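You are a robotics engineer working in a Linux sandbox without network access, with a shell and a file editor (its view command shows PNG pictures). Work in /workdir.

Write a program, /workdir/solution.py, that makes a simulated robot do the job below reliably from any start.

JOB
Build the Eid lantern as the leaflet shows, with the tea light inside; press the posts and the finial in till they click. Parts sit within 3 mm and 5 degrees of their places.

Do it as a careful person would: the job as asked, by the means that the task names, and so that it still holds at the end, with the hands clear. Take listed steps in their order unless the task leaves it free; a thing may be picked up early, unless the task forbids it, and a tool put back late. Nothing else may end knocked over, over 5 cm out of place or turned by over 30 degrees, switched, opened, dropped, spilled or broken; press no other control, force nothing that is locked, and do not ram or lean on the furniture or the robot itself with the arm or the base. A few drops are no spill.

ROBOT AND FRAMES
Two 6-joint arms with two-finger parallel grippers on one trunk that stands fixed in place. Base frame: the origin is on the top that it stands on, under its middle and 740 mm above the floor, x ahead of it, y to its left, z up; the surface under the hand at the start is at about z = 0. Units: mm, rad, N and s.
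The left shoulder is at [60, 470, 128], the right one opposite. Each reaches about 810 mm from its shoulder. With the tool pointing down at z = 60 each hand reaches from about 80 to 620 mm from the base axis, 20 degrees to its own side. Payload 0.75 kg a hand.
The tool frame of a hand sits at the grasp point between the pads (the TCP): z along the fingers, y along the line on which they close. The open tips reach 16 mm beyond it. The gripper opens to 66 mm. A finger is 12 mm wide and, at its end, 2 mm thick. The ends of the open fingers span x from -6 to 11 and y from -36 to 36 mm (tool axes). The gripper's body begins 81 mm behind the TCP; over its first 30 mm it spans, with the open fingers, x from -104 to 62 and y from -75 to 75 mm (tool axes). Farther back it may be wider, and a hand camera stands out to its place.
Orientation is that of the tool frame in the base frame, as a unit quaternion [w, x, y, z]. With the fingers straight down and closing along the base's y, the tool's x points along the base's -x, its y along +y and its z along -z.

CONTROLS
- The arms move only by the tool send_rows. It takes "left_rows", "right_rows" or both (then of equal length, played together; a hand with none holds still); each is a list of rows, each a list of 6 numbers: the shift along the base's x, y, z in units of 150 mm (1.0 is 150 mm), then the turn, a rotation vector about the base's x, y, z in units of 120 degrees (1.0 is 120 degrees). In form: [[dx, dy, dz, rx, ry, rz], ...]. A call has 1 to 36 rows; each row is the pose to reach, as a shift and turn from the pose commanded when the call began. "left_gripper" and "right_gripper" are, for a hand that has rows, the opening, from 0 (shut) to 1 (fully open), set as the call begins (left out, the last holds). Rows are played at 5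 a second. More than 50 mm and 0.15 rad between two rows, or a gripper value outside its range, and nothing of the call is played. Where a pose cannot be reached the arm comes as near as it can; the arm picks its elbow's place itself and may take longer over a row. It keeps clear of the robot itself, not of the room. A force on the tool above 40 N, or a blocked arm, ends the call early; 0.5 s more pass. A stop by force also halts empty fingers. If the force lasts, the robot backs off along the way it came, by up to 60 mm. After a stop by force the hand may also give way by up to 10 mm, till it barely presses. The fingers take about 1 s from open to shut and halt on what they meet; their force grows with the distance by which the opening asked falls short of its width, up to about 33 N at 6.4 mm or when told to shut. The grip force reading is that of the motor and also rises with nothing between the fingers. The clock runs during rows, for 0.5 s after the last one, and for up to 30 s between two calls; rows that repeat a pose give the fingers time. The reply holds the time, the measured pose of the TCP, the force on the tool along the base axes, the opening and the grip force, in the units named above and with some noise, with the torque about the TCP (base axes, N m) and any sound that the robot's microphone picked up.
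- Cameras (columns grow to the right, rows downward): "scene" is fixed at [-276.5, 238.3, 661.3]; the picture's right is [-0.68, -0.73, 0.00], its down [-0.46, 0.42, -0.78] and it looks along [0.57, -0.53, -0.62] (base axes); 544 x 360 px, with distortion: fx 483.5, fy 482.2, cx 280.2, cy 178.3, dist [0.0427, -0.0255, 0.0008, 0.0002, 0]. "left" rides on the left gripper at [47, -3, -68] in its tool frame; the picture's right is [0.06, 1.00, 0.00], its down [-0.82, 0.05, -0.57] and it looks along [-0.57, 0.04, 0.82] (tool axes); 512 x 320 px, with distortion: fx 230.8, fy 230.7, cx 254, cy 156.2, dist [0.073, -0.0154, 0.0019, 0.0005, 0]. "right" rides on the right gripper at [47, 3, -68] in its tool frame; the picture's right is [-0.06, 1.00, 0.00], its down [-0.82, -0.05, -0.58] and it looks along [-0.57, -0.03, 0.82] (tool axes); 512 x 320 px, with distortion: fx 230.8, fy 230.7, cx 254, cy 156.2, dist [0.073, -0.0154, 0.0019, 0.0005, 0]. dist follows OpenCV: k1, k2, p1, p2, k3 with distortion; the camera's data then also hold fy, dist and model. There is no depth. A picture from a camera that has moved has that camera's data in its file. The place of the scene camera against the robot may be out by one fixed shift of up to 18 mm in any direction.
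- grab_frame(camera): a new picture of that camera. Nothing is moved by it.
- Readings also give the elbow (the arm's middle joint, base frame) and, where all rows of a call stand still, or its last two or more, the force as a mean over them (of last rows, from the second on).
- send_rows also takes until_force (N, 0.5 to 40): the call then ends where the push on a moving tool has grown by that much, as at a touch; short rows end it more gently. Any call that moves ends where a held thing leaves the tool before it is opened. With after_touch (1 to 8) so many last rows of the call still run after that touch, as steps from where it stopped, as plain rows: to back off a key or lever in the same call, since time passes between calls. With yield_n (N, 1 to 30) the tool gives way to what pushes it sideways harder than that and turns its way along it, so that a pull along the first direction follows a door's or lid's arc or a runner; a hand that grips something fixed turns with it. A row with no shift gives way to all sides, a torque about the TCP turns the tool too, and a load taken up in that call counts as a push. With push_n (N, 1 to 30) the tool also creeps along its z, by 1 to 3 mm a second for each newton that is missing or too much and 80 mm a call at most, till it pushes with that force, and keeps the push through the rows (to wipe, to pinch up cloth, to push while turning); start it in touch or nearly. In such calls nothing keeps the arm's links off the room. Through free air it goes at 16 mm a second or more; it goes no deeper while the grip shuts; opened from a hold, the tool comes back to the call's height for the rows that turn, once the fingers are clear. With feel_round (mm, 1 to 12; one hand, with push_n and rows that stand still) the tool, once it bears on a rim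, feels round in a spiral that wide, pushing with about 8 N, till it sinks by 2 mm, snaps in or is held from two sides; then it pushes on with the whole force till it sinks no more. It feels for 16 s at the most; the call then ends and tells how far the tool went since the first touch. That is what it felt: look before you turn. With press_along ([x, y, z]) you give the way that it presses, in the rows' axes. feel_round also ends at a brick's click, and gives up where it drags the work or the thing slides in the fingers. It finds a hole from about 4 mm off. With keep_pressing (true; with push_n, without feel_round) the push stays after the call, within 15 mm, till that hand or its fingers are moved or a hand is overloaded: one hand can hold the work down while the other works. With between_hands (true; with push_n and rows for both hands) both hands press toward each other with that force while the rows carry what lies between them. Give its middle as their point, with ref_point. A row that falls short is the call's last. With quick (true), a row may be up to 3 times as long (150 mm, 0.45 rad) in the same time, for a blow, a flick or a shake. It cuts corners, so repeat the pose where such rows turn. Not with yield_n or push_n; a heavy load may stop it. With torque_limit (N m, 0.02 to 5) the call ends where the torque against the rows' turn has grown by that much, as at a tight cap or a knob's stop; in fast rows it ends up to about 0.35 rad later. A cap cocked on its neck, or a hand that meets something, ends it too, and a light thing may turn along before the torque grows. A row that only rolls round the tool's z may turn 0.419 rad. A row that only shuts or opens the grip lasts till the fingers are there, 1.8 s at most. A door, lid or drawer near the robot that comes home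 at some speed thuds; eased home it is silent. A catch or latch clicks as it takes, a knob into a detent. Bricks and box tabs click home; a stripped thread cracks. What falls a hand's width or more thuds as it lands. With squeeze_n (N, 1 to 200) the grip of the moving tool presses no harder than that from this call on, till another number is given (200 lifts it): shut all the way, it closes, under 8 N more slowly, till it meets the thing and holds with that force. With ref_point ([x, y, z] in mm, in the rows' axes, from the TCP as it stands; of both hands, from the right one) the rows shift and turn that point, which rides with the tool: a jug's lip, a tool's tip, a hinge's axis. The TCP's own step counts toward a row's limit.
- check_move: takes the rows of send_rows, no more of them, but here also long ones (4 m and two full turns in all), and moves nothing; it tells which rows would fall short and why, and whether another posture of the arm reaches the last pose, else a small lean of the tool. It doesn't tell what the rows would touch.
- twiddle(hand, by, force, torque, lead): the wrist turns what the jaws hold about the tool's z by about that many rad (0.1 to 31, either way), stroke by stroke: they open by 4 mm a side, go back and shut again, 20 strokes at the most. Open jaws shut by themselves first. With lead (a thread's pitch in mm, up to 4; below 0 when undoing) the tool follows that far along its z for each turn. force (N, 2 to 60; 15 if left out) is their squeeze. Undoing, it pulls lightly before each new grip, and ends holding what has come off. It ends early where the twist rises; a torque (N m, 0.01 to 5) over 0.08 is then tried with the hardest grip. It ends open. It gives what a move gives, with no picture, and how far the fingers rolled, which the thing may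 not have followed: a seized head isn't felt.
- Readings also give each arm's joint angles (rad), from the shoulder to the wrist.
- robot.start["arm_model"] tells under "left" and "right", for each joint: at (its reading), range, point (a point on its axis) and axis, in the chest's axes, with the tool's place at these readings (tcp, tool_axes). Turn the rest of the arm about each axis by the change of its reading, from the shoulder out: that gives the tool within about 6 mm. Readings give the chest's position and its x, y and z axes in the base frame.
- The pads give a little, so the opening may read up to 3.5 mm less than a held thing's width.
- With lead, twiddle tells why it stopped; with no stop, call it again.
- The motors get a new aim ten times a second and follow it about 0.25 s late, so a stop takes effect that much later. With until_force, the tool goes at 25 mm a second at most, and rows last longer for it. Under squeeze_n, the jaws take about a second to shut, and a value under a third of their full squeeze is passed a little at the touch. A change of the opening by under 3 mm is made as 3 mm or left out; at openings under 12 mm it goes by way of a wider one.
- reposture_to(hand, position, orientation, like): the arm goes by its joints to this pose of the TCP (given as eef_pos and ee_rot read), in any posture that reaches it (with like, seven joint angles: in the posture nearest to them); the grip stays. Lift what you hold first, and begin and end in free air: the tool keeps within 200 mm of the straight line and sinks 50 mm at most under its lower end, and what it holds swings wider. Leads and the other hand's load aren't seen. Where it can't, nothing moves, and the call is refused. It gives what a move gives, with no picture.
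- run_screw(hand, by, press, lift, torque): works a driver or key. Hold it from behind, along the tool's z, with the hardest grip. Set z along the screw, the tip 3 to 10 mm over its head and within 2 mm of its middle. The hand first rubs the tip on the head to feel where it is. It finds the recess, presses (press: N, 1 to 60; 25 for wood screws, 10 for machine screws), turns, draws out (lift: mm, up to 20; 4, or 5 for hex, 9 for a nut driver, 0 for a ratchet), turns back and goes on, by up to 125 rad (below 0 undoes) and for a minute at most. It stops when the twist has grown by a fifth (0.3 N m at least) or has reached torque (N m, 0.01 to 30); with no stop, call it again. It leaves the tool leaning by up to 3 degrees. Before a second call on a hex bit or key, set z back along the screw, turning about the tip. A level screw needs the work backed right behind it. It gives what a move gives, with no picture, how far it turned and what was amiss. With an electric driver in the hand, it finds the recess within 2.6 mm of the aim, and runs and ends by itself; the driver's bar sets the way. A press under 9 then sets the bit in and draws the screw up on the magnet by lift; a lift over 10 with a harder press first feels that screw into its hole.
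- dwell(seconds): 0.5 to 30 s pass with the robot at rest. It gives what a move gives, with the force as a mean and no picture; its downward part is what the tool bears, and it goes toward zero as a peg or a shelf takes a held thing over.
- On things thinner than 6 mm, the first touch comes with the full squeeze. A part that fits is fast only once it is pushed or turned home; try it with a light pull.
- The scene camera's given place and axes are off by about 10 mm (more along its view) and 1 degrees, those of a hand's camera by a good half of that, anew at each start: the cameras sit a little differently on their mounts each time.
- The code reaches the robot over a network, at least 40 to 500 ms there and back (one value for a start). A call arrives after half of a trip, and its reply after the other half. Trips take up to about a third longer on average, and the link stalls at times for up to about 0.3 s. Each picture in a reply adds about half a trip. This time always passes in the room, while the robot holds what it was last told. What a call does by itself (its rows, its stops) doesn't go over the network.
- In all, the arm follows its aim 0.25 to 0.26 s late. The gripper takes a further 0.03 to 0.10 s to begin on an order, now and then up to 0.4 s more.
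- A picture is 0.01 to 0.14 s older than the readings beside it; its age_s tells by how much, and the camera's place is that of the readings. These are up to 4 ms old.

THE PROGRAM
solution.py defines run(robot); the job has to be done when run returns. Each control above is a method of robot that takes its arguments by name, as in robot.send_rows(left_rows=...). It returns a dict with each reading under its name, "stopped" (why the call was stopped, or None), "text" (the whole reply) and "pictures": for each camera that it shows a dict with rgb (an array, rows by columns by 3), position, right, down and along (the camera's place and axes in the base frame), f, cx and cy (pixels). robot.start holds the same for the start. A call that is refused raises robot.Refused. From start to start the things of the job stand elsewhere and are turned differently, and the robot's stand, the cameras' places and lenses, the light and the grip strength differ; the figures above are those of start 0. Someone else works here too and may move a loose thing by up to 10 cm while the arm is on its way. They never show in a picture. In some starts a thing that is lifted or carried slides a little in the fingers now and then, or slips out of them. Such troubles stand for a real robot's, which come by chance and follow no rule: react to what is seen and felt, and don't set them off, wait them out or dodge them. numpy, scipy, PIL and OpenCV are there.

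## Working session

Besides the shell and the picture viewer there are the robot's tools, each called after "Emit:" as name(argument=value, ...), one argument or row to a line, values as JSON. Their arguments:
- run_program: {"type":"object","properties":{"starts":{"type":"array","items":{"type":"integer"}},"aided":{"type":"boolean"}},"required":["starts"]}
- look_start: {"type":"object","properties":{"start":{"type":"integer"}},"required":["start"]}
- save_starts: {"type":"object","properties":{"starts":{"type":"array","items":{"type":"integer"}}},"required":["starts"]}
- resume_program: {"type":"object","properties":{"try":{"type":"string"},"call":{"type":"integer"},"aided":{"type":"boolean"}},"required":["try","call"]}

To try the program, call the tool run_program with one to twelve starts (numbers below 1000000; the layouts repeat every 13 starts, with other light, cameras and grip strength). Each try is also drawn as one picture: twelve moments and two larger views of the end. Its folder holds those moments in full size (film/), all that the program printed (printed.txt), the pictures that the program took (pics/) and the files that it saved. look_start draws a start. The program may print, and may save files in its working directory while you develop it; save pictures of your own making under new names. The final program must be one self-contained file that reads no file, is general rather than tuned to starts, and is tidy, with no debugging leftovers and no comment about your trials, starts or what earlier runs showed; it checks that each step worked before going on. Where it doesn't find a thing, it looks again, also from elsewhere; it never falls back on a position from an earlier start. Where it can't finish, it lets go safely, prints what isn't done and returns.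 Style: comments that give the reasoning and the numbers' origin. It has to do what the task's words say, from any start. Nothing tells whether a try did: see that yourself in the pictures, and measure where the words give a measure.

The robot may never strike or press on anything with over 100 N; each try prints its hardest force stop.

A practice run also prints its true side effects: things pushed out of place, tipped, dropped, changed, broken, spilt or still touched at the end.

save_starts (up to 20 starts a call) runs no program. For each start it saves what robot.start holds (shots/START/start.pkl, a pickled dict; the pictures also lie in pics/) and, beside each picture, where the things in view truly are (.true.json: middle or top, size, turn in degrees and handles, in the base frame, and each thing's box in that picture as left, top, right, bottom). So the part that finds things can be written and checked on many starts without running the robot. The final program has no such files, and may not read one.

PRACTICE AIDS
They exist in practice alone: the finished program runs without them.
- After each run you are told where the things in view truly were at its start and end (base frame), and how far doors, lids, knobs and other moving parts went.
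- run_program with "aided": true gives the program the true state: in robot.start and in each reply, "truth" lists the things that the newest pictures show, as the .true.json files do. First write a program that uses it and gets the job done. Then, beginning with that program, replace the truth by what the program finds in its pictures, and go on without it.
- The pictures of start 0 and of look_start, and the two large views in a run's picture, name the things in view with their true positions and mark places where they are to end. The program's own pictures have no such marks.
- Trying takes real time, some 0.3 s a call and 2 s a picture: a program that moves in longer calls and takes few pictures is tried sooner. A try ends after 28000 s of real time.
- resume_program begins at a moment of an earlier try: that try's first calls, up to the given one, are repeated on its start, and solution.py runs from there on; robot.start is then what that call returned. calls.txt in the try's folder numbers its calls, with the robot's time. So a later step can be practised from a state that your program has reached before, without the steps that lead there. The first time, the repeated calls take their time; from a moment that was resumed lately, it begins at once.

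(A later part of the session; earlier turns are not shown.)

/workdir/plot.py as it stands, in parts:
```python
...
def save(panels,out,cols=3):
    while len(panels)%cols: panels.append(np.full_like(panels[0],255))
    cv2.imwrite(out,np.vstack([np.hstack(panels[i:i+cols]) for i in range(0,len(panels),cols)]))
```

View /tmp/c3a.png

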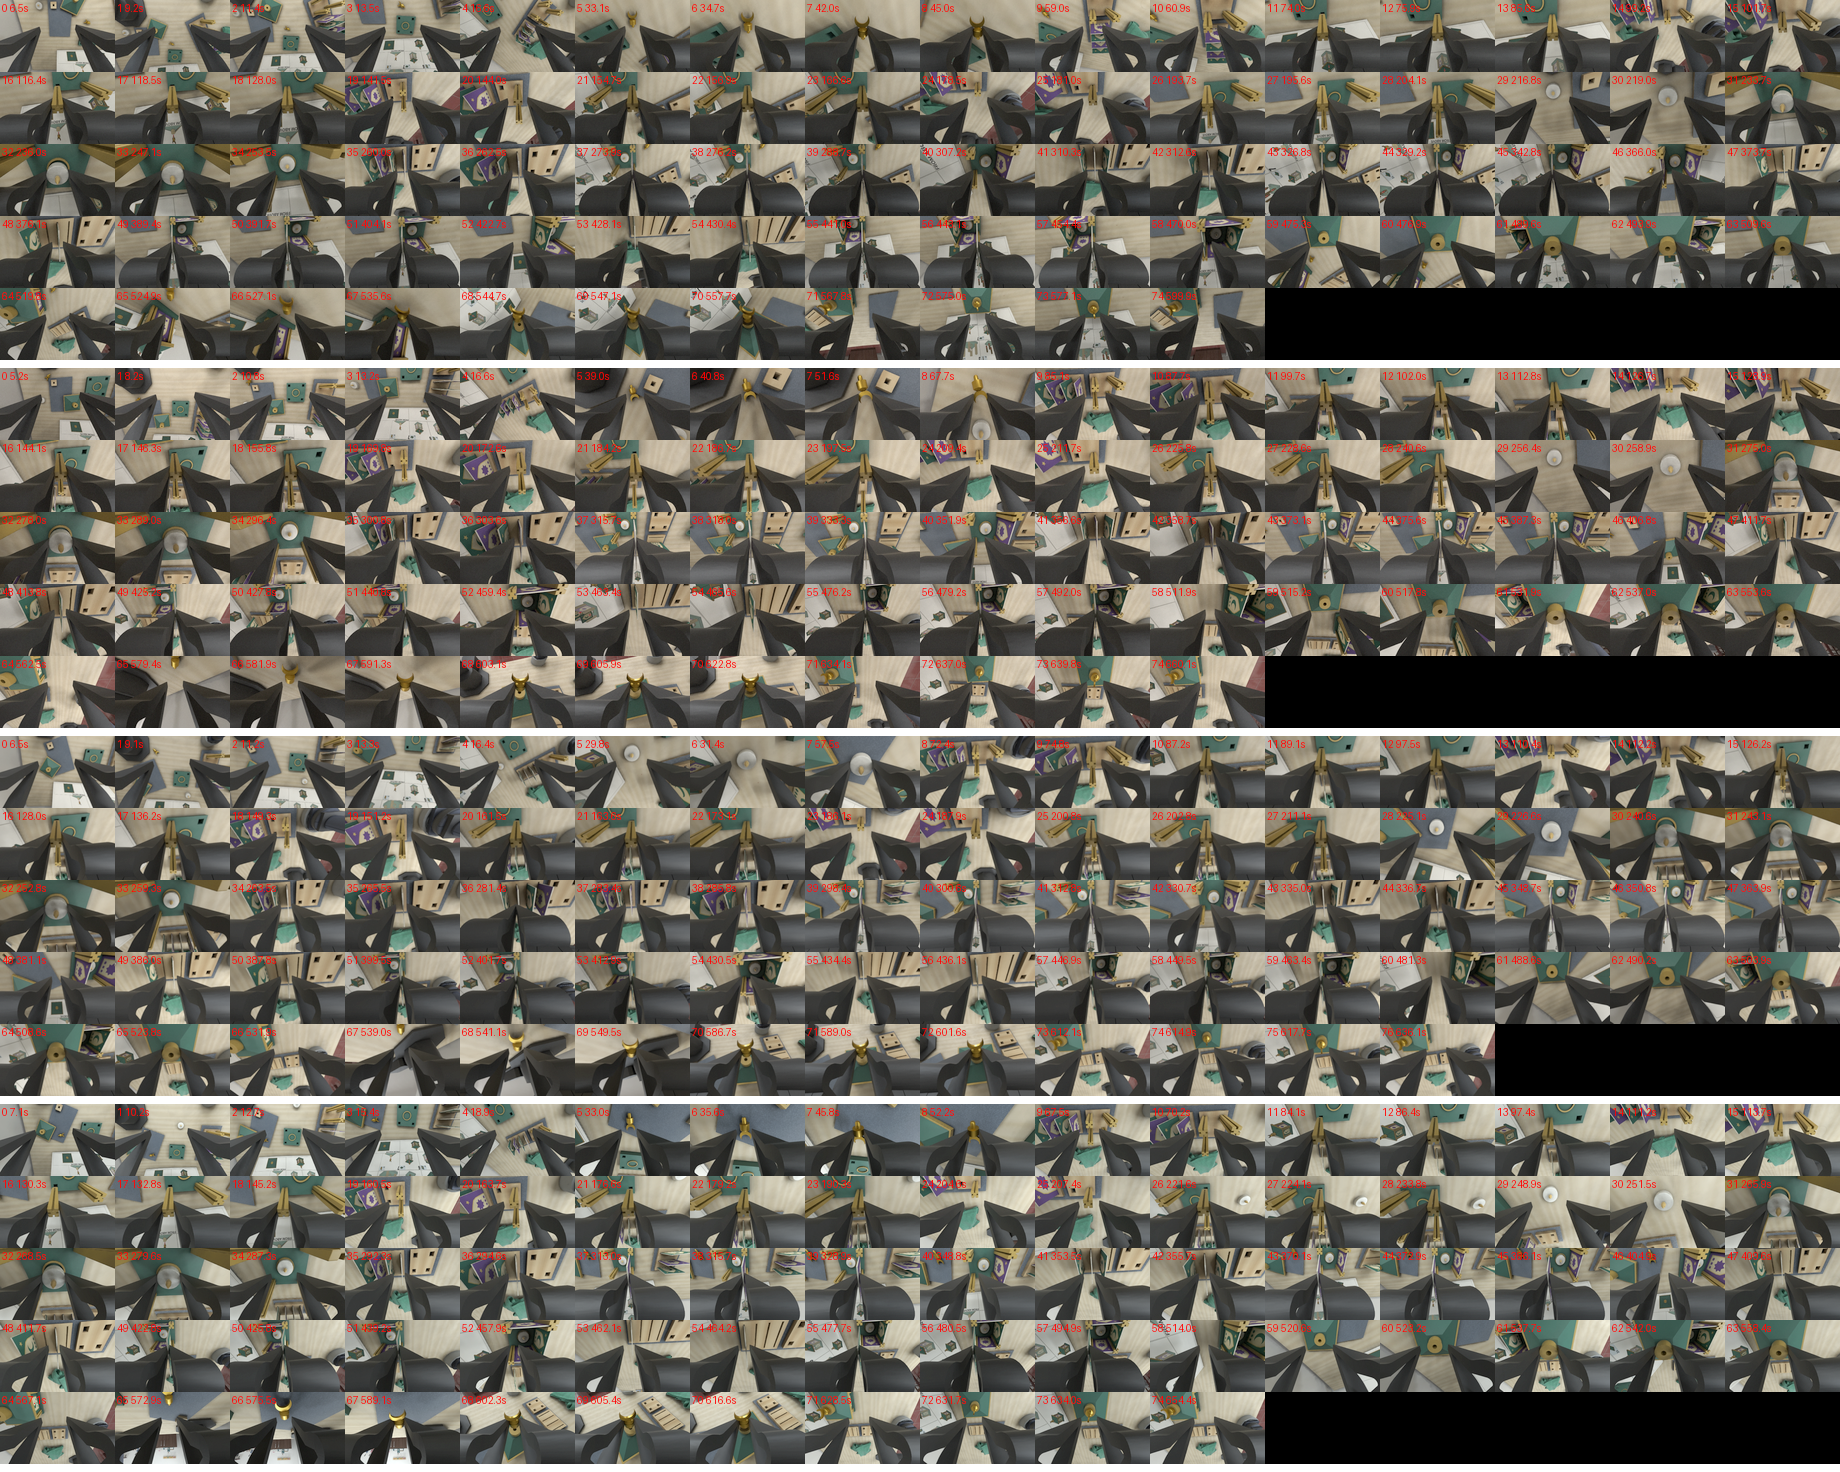

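View /tmp/c3b.png

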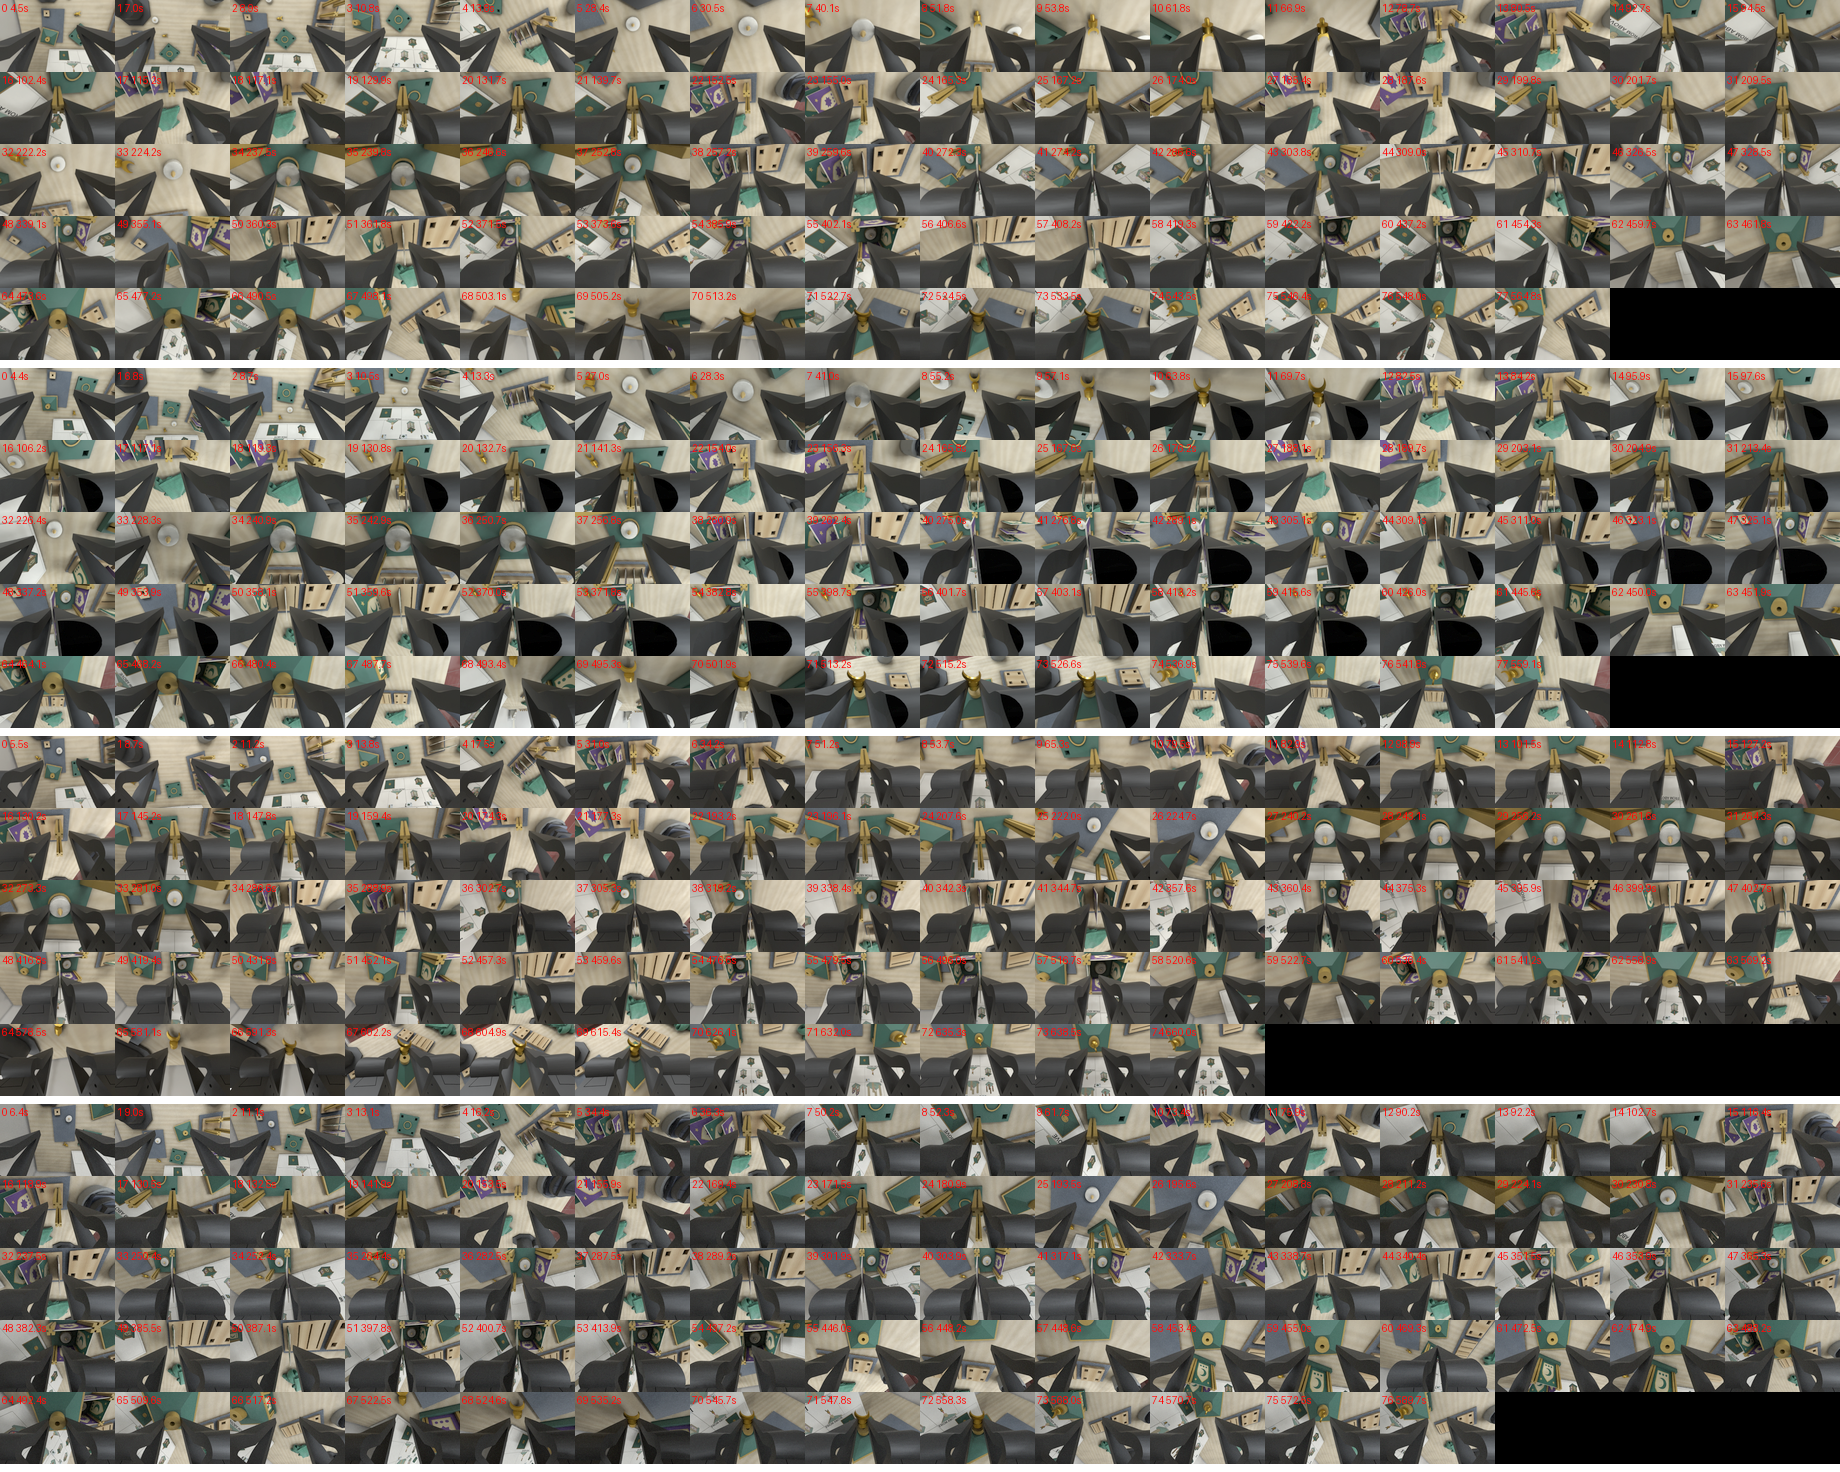

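View /tmp/c3c.png

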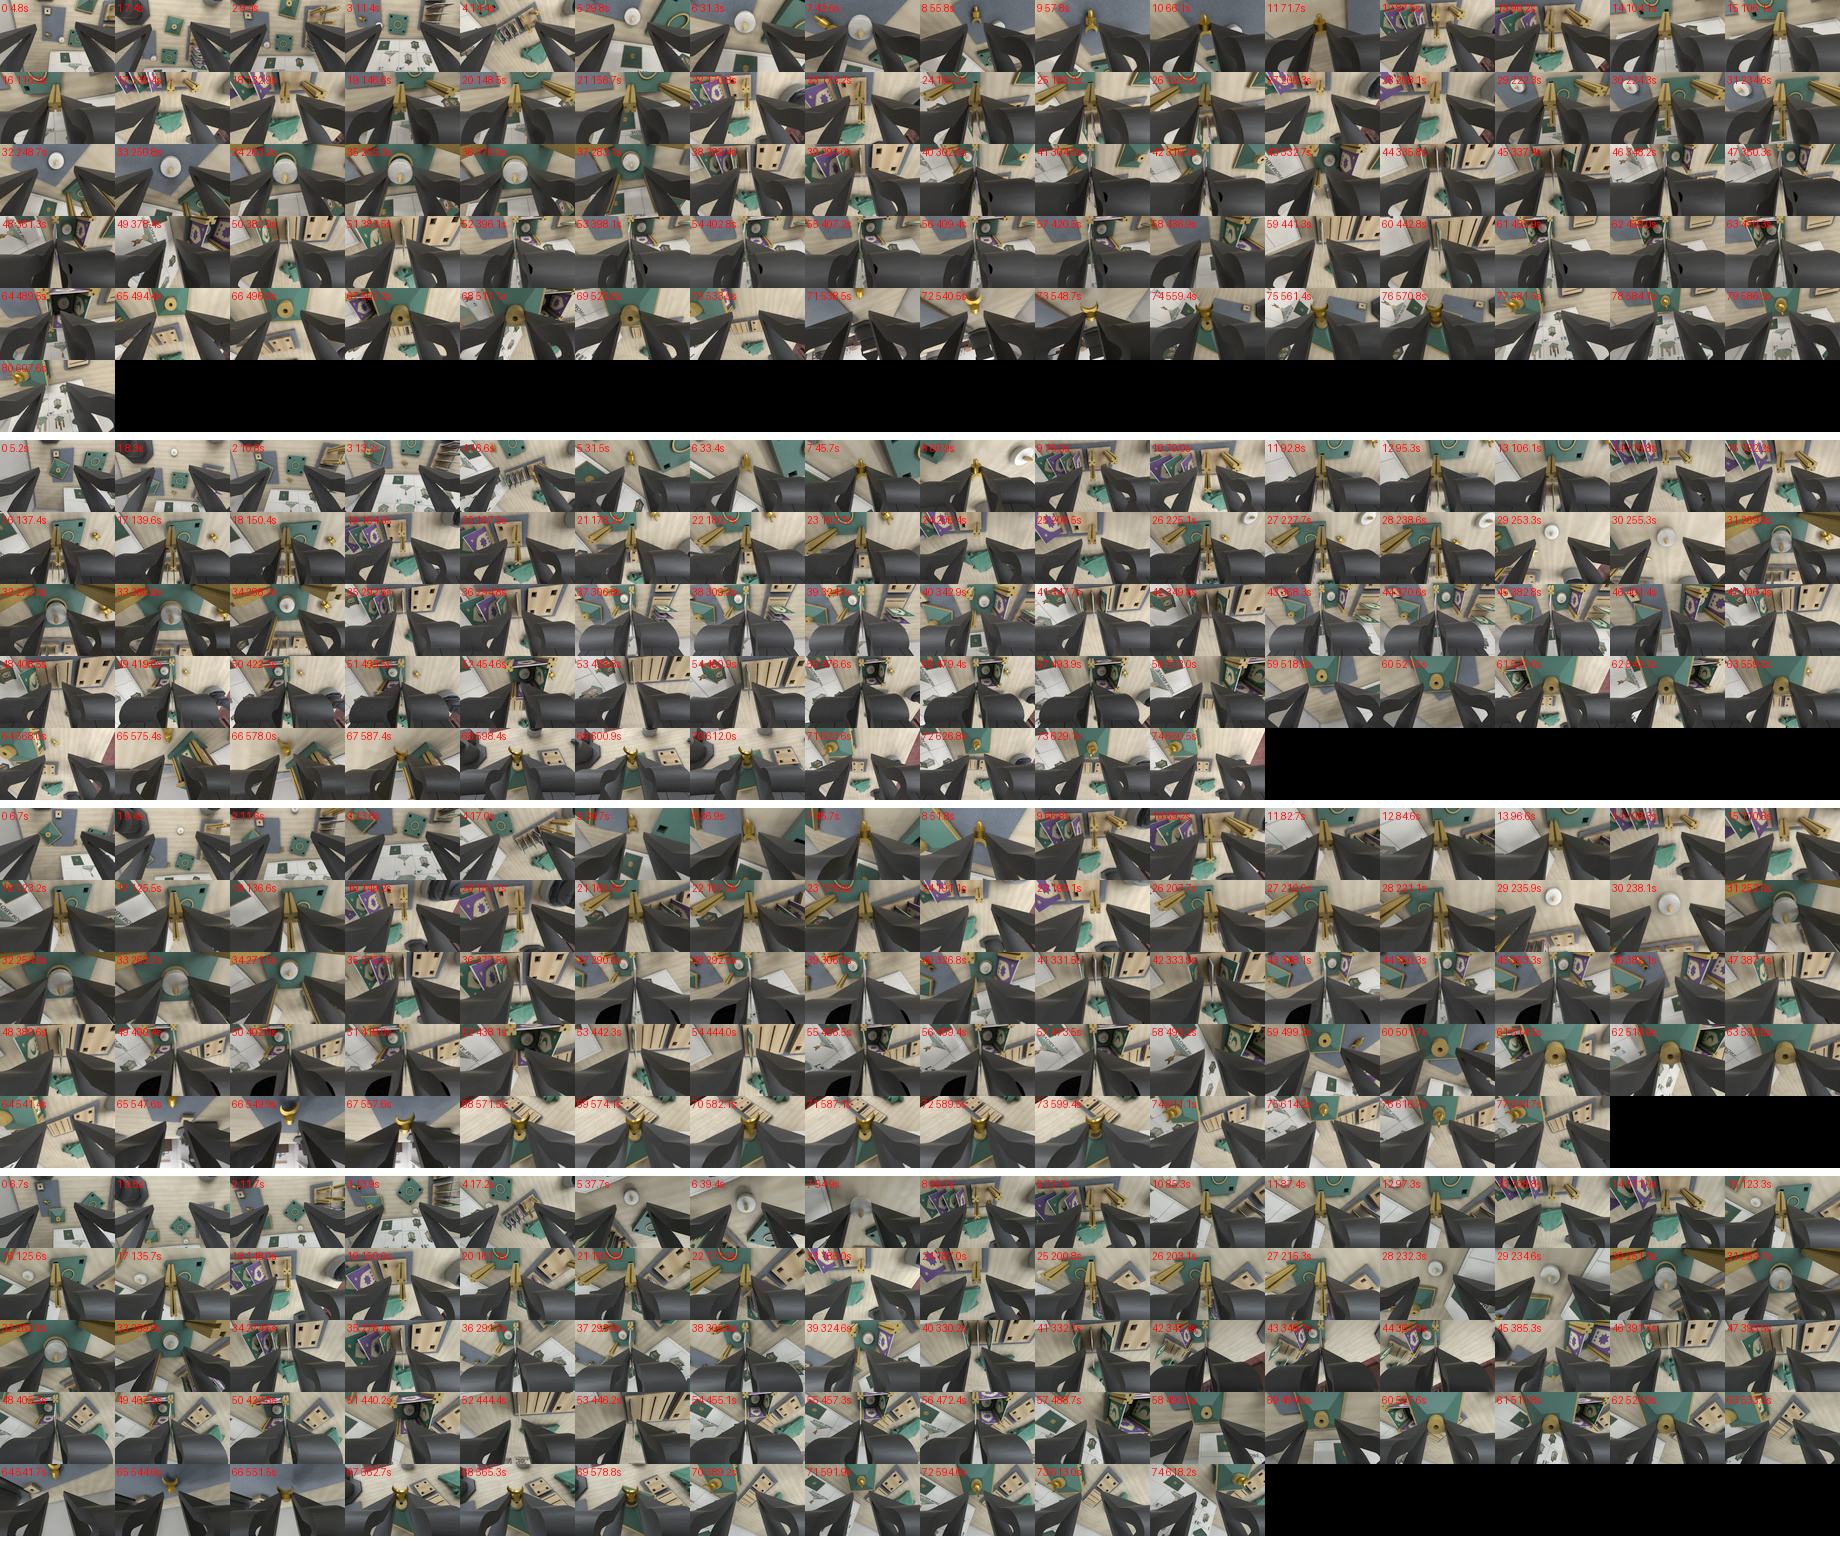

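```bash
cd /workdir && python3 - <<'E'
import glob
from PIL import Image, ImageDraw
def pics(s): return sorted(glob.glob(f'runs/096_start{s}/pics/*_right.png'))[1:]
items=[(11003,k) for k in (35,36,37,38)]+[(11008,k) for k in (55,56,57,58,59,60,61,62)]
S=Image.new('RGB',(410*4,256*3))
for n,(s,k) in enumerate(items):
    im=Image.open(pics(s)[k]).convert('RGB').resize((410,256),Image.LANCZOS).point(lambda v:int(255*(v/255)**0.8))
    ImageDraw.Draw(im).text((2,2),f'{s} #{k}',fill=(255,0,0)); S.paste(im,((n%4)*410,(n//4)*256))
S.save('/tmp/c1.png')
idx={11001:(34,58),11002:(34,58),11003:(33,60),11004:(34,58),11005:(37,61),11006:(37,61),11007:(33,57),11008:(30,54),11009:(37,64),11010:(34,58),11011:(34,58),11012:(33,57)}
S=Image.new('RGB',(300*6,190*6))
for n,(s,(a,b)) in enumerate(idx.items()):
    P=pics(s)
    for r,j in enumerate((a,b-3,b)):
        im=Image.open(P[j]).convert('RGB')
        im=im.crop((106,0,406,190)) if r<2 else im.resize((300,190),Image.LANCZOS)
        if r: im=im.point(lambda v:int(255*(v/255)**0.65))
        ImageDraw.Draw(im).text((2,2),f'{s} #{j}',fill=(255,0,0))
        S.paste(im,((n%6)*300,((n//6)*3+r)*190))
S.save('/tmp/c4.png')
E
```

```text
(no output)
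```

View /tmp/c1.png

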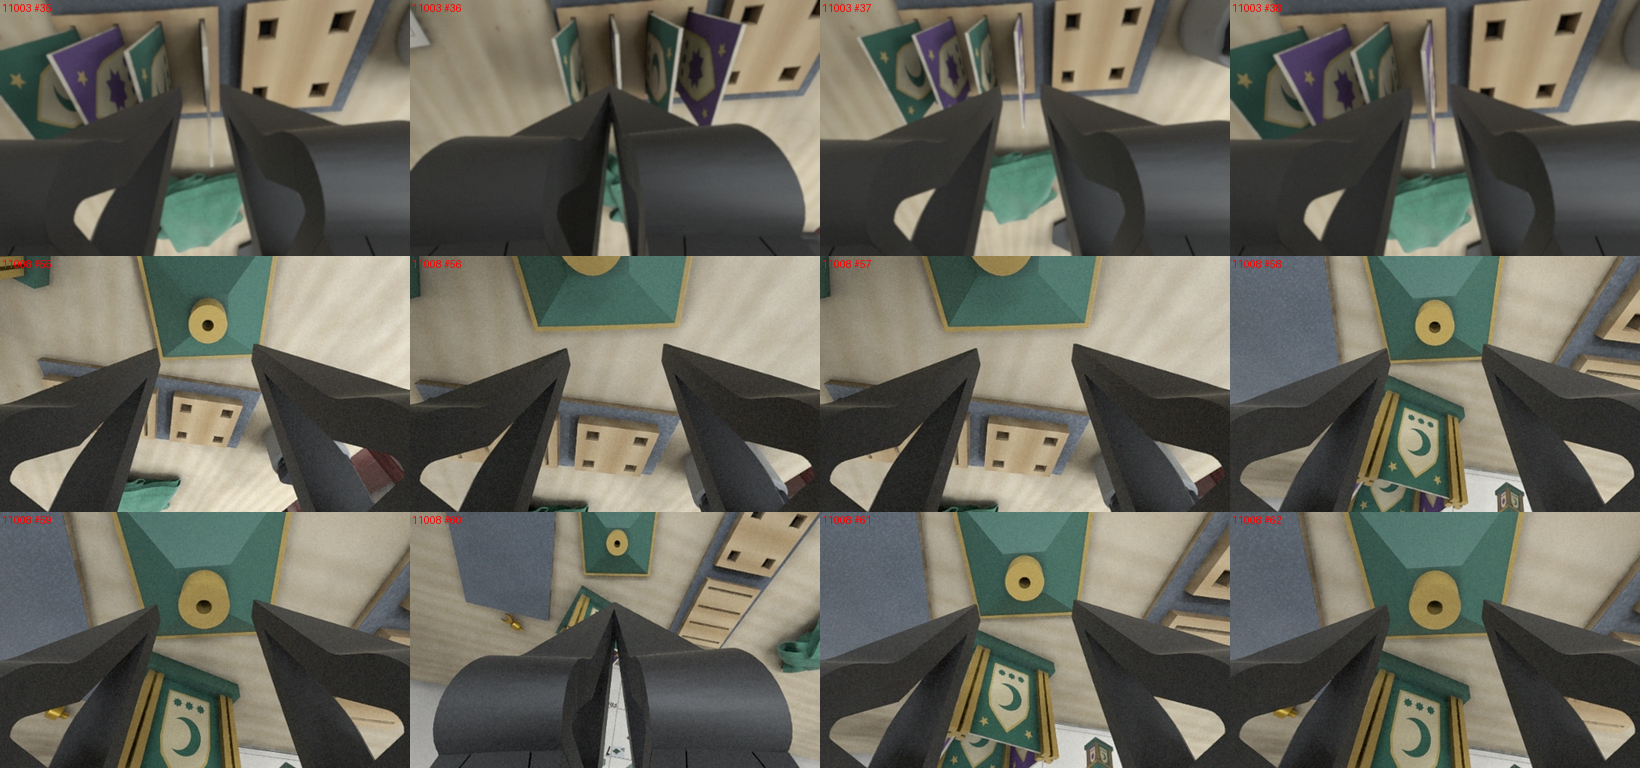

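View /tmp/c4.png

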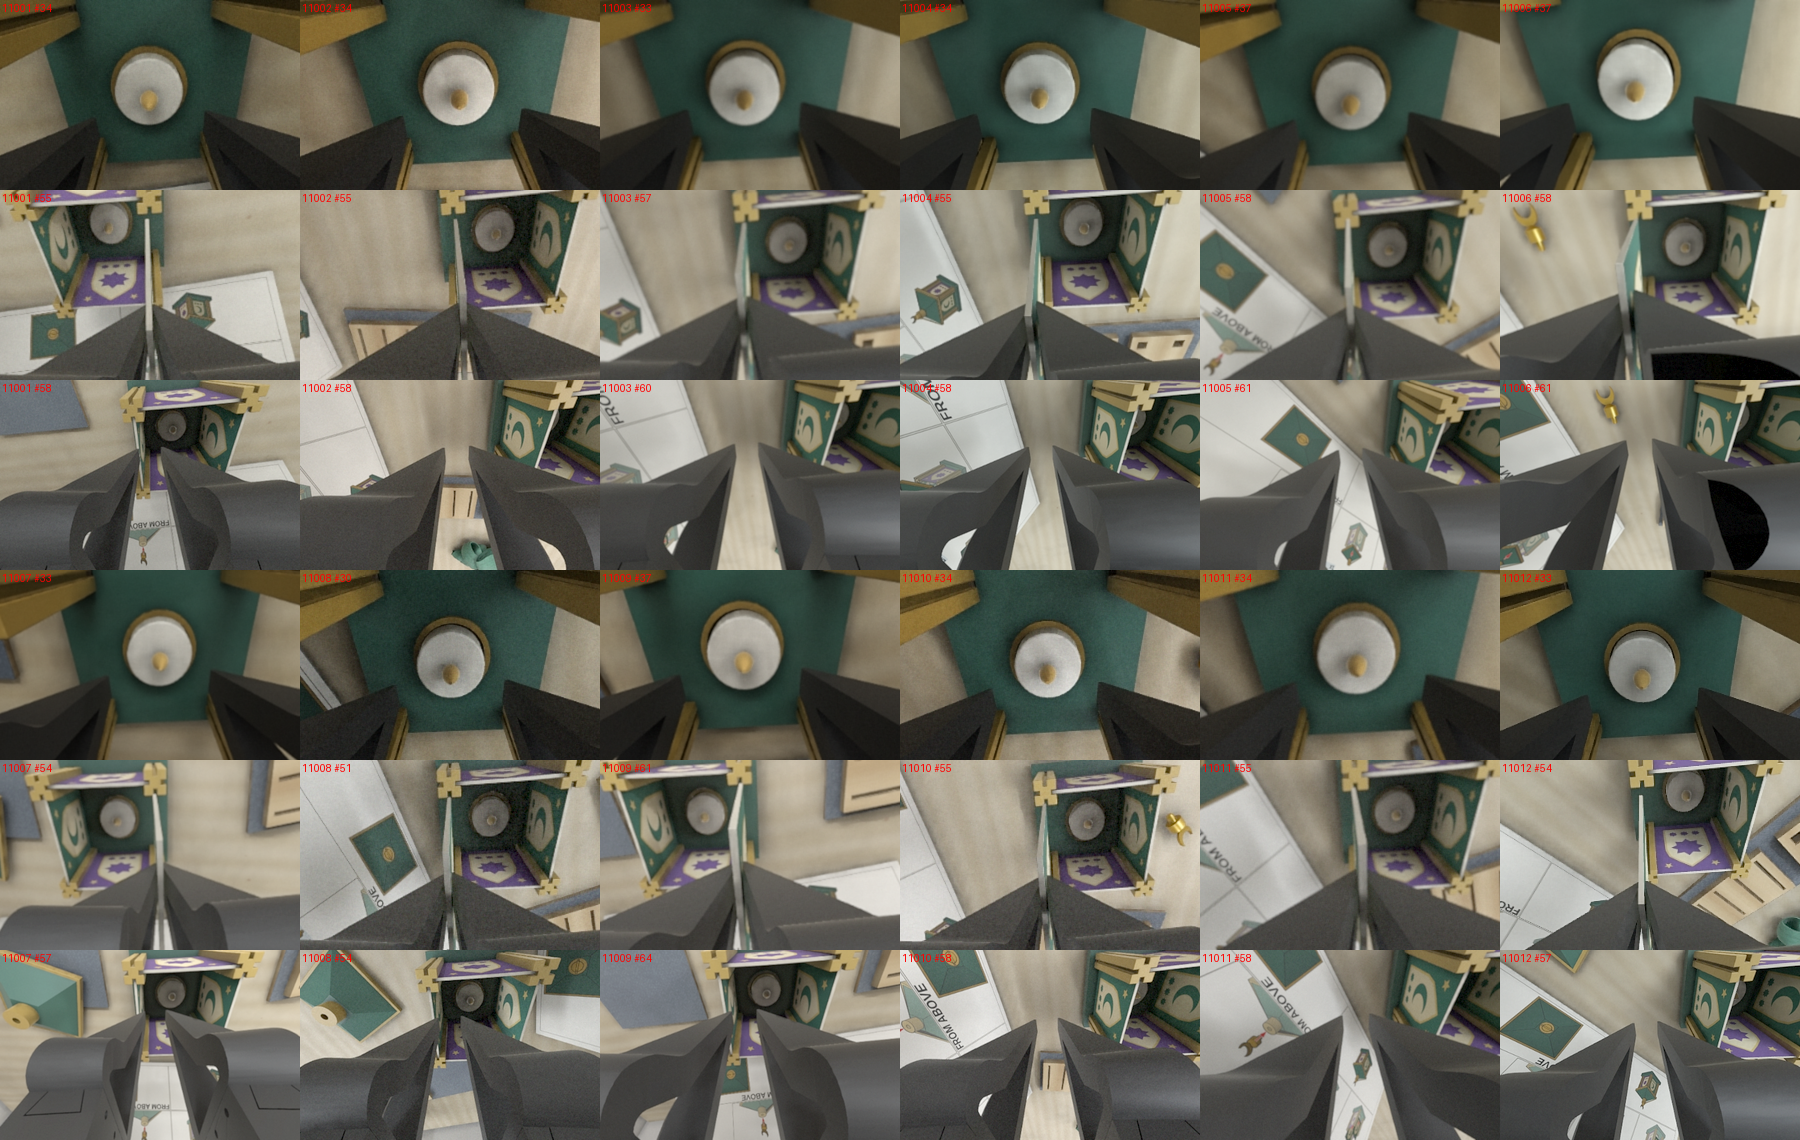

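```bash
cd /workdir && cmp solution.py runs/096_start11012/solution.py && cmp solution.py runs/095_start10001/solution.py && echo "identical to both batches"; grep -nE "open\(|pickle|truth|imwrite|np\.save|np\.load|DEV|hook|sleep" solution.py; grep -n "print(" solution.py; grep -nE "^(import|from) " solution.py; grep -niE "start [0-9]|trial|earlier run|practice|TODO" solution.py; python3 -m pyflakes solution.py 2>/dev/null; cat runs/09[56]_start*/printed.txt | sort | uniq -c
```

```text
identical to both batches
2270:        print("The lantern is built.")
2272:        print(f"Stopped: {trouble}. Not in place: {', '.join(part.name for part in job.to_do)}.")
9:import contextlib
10:import itertools
11:import re
13:import cv2
14:import numpy as np
15:from scipy.spatial import ConvexHull
16:from scipy.spatial.transform import Rotation
1125:        best agree on; None if there is none. Guesses through pairs of gold points are bettered by trial."""
     24 The lantern is built.
```

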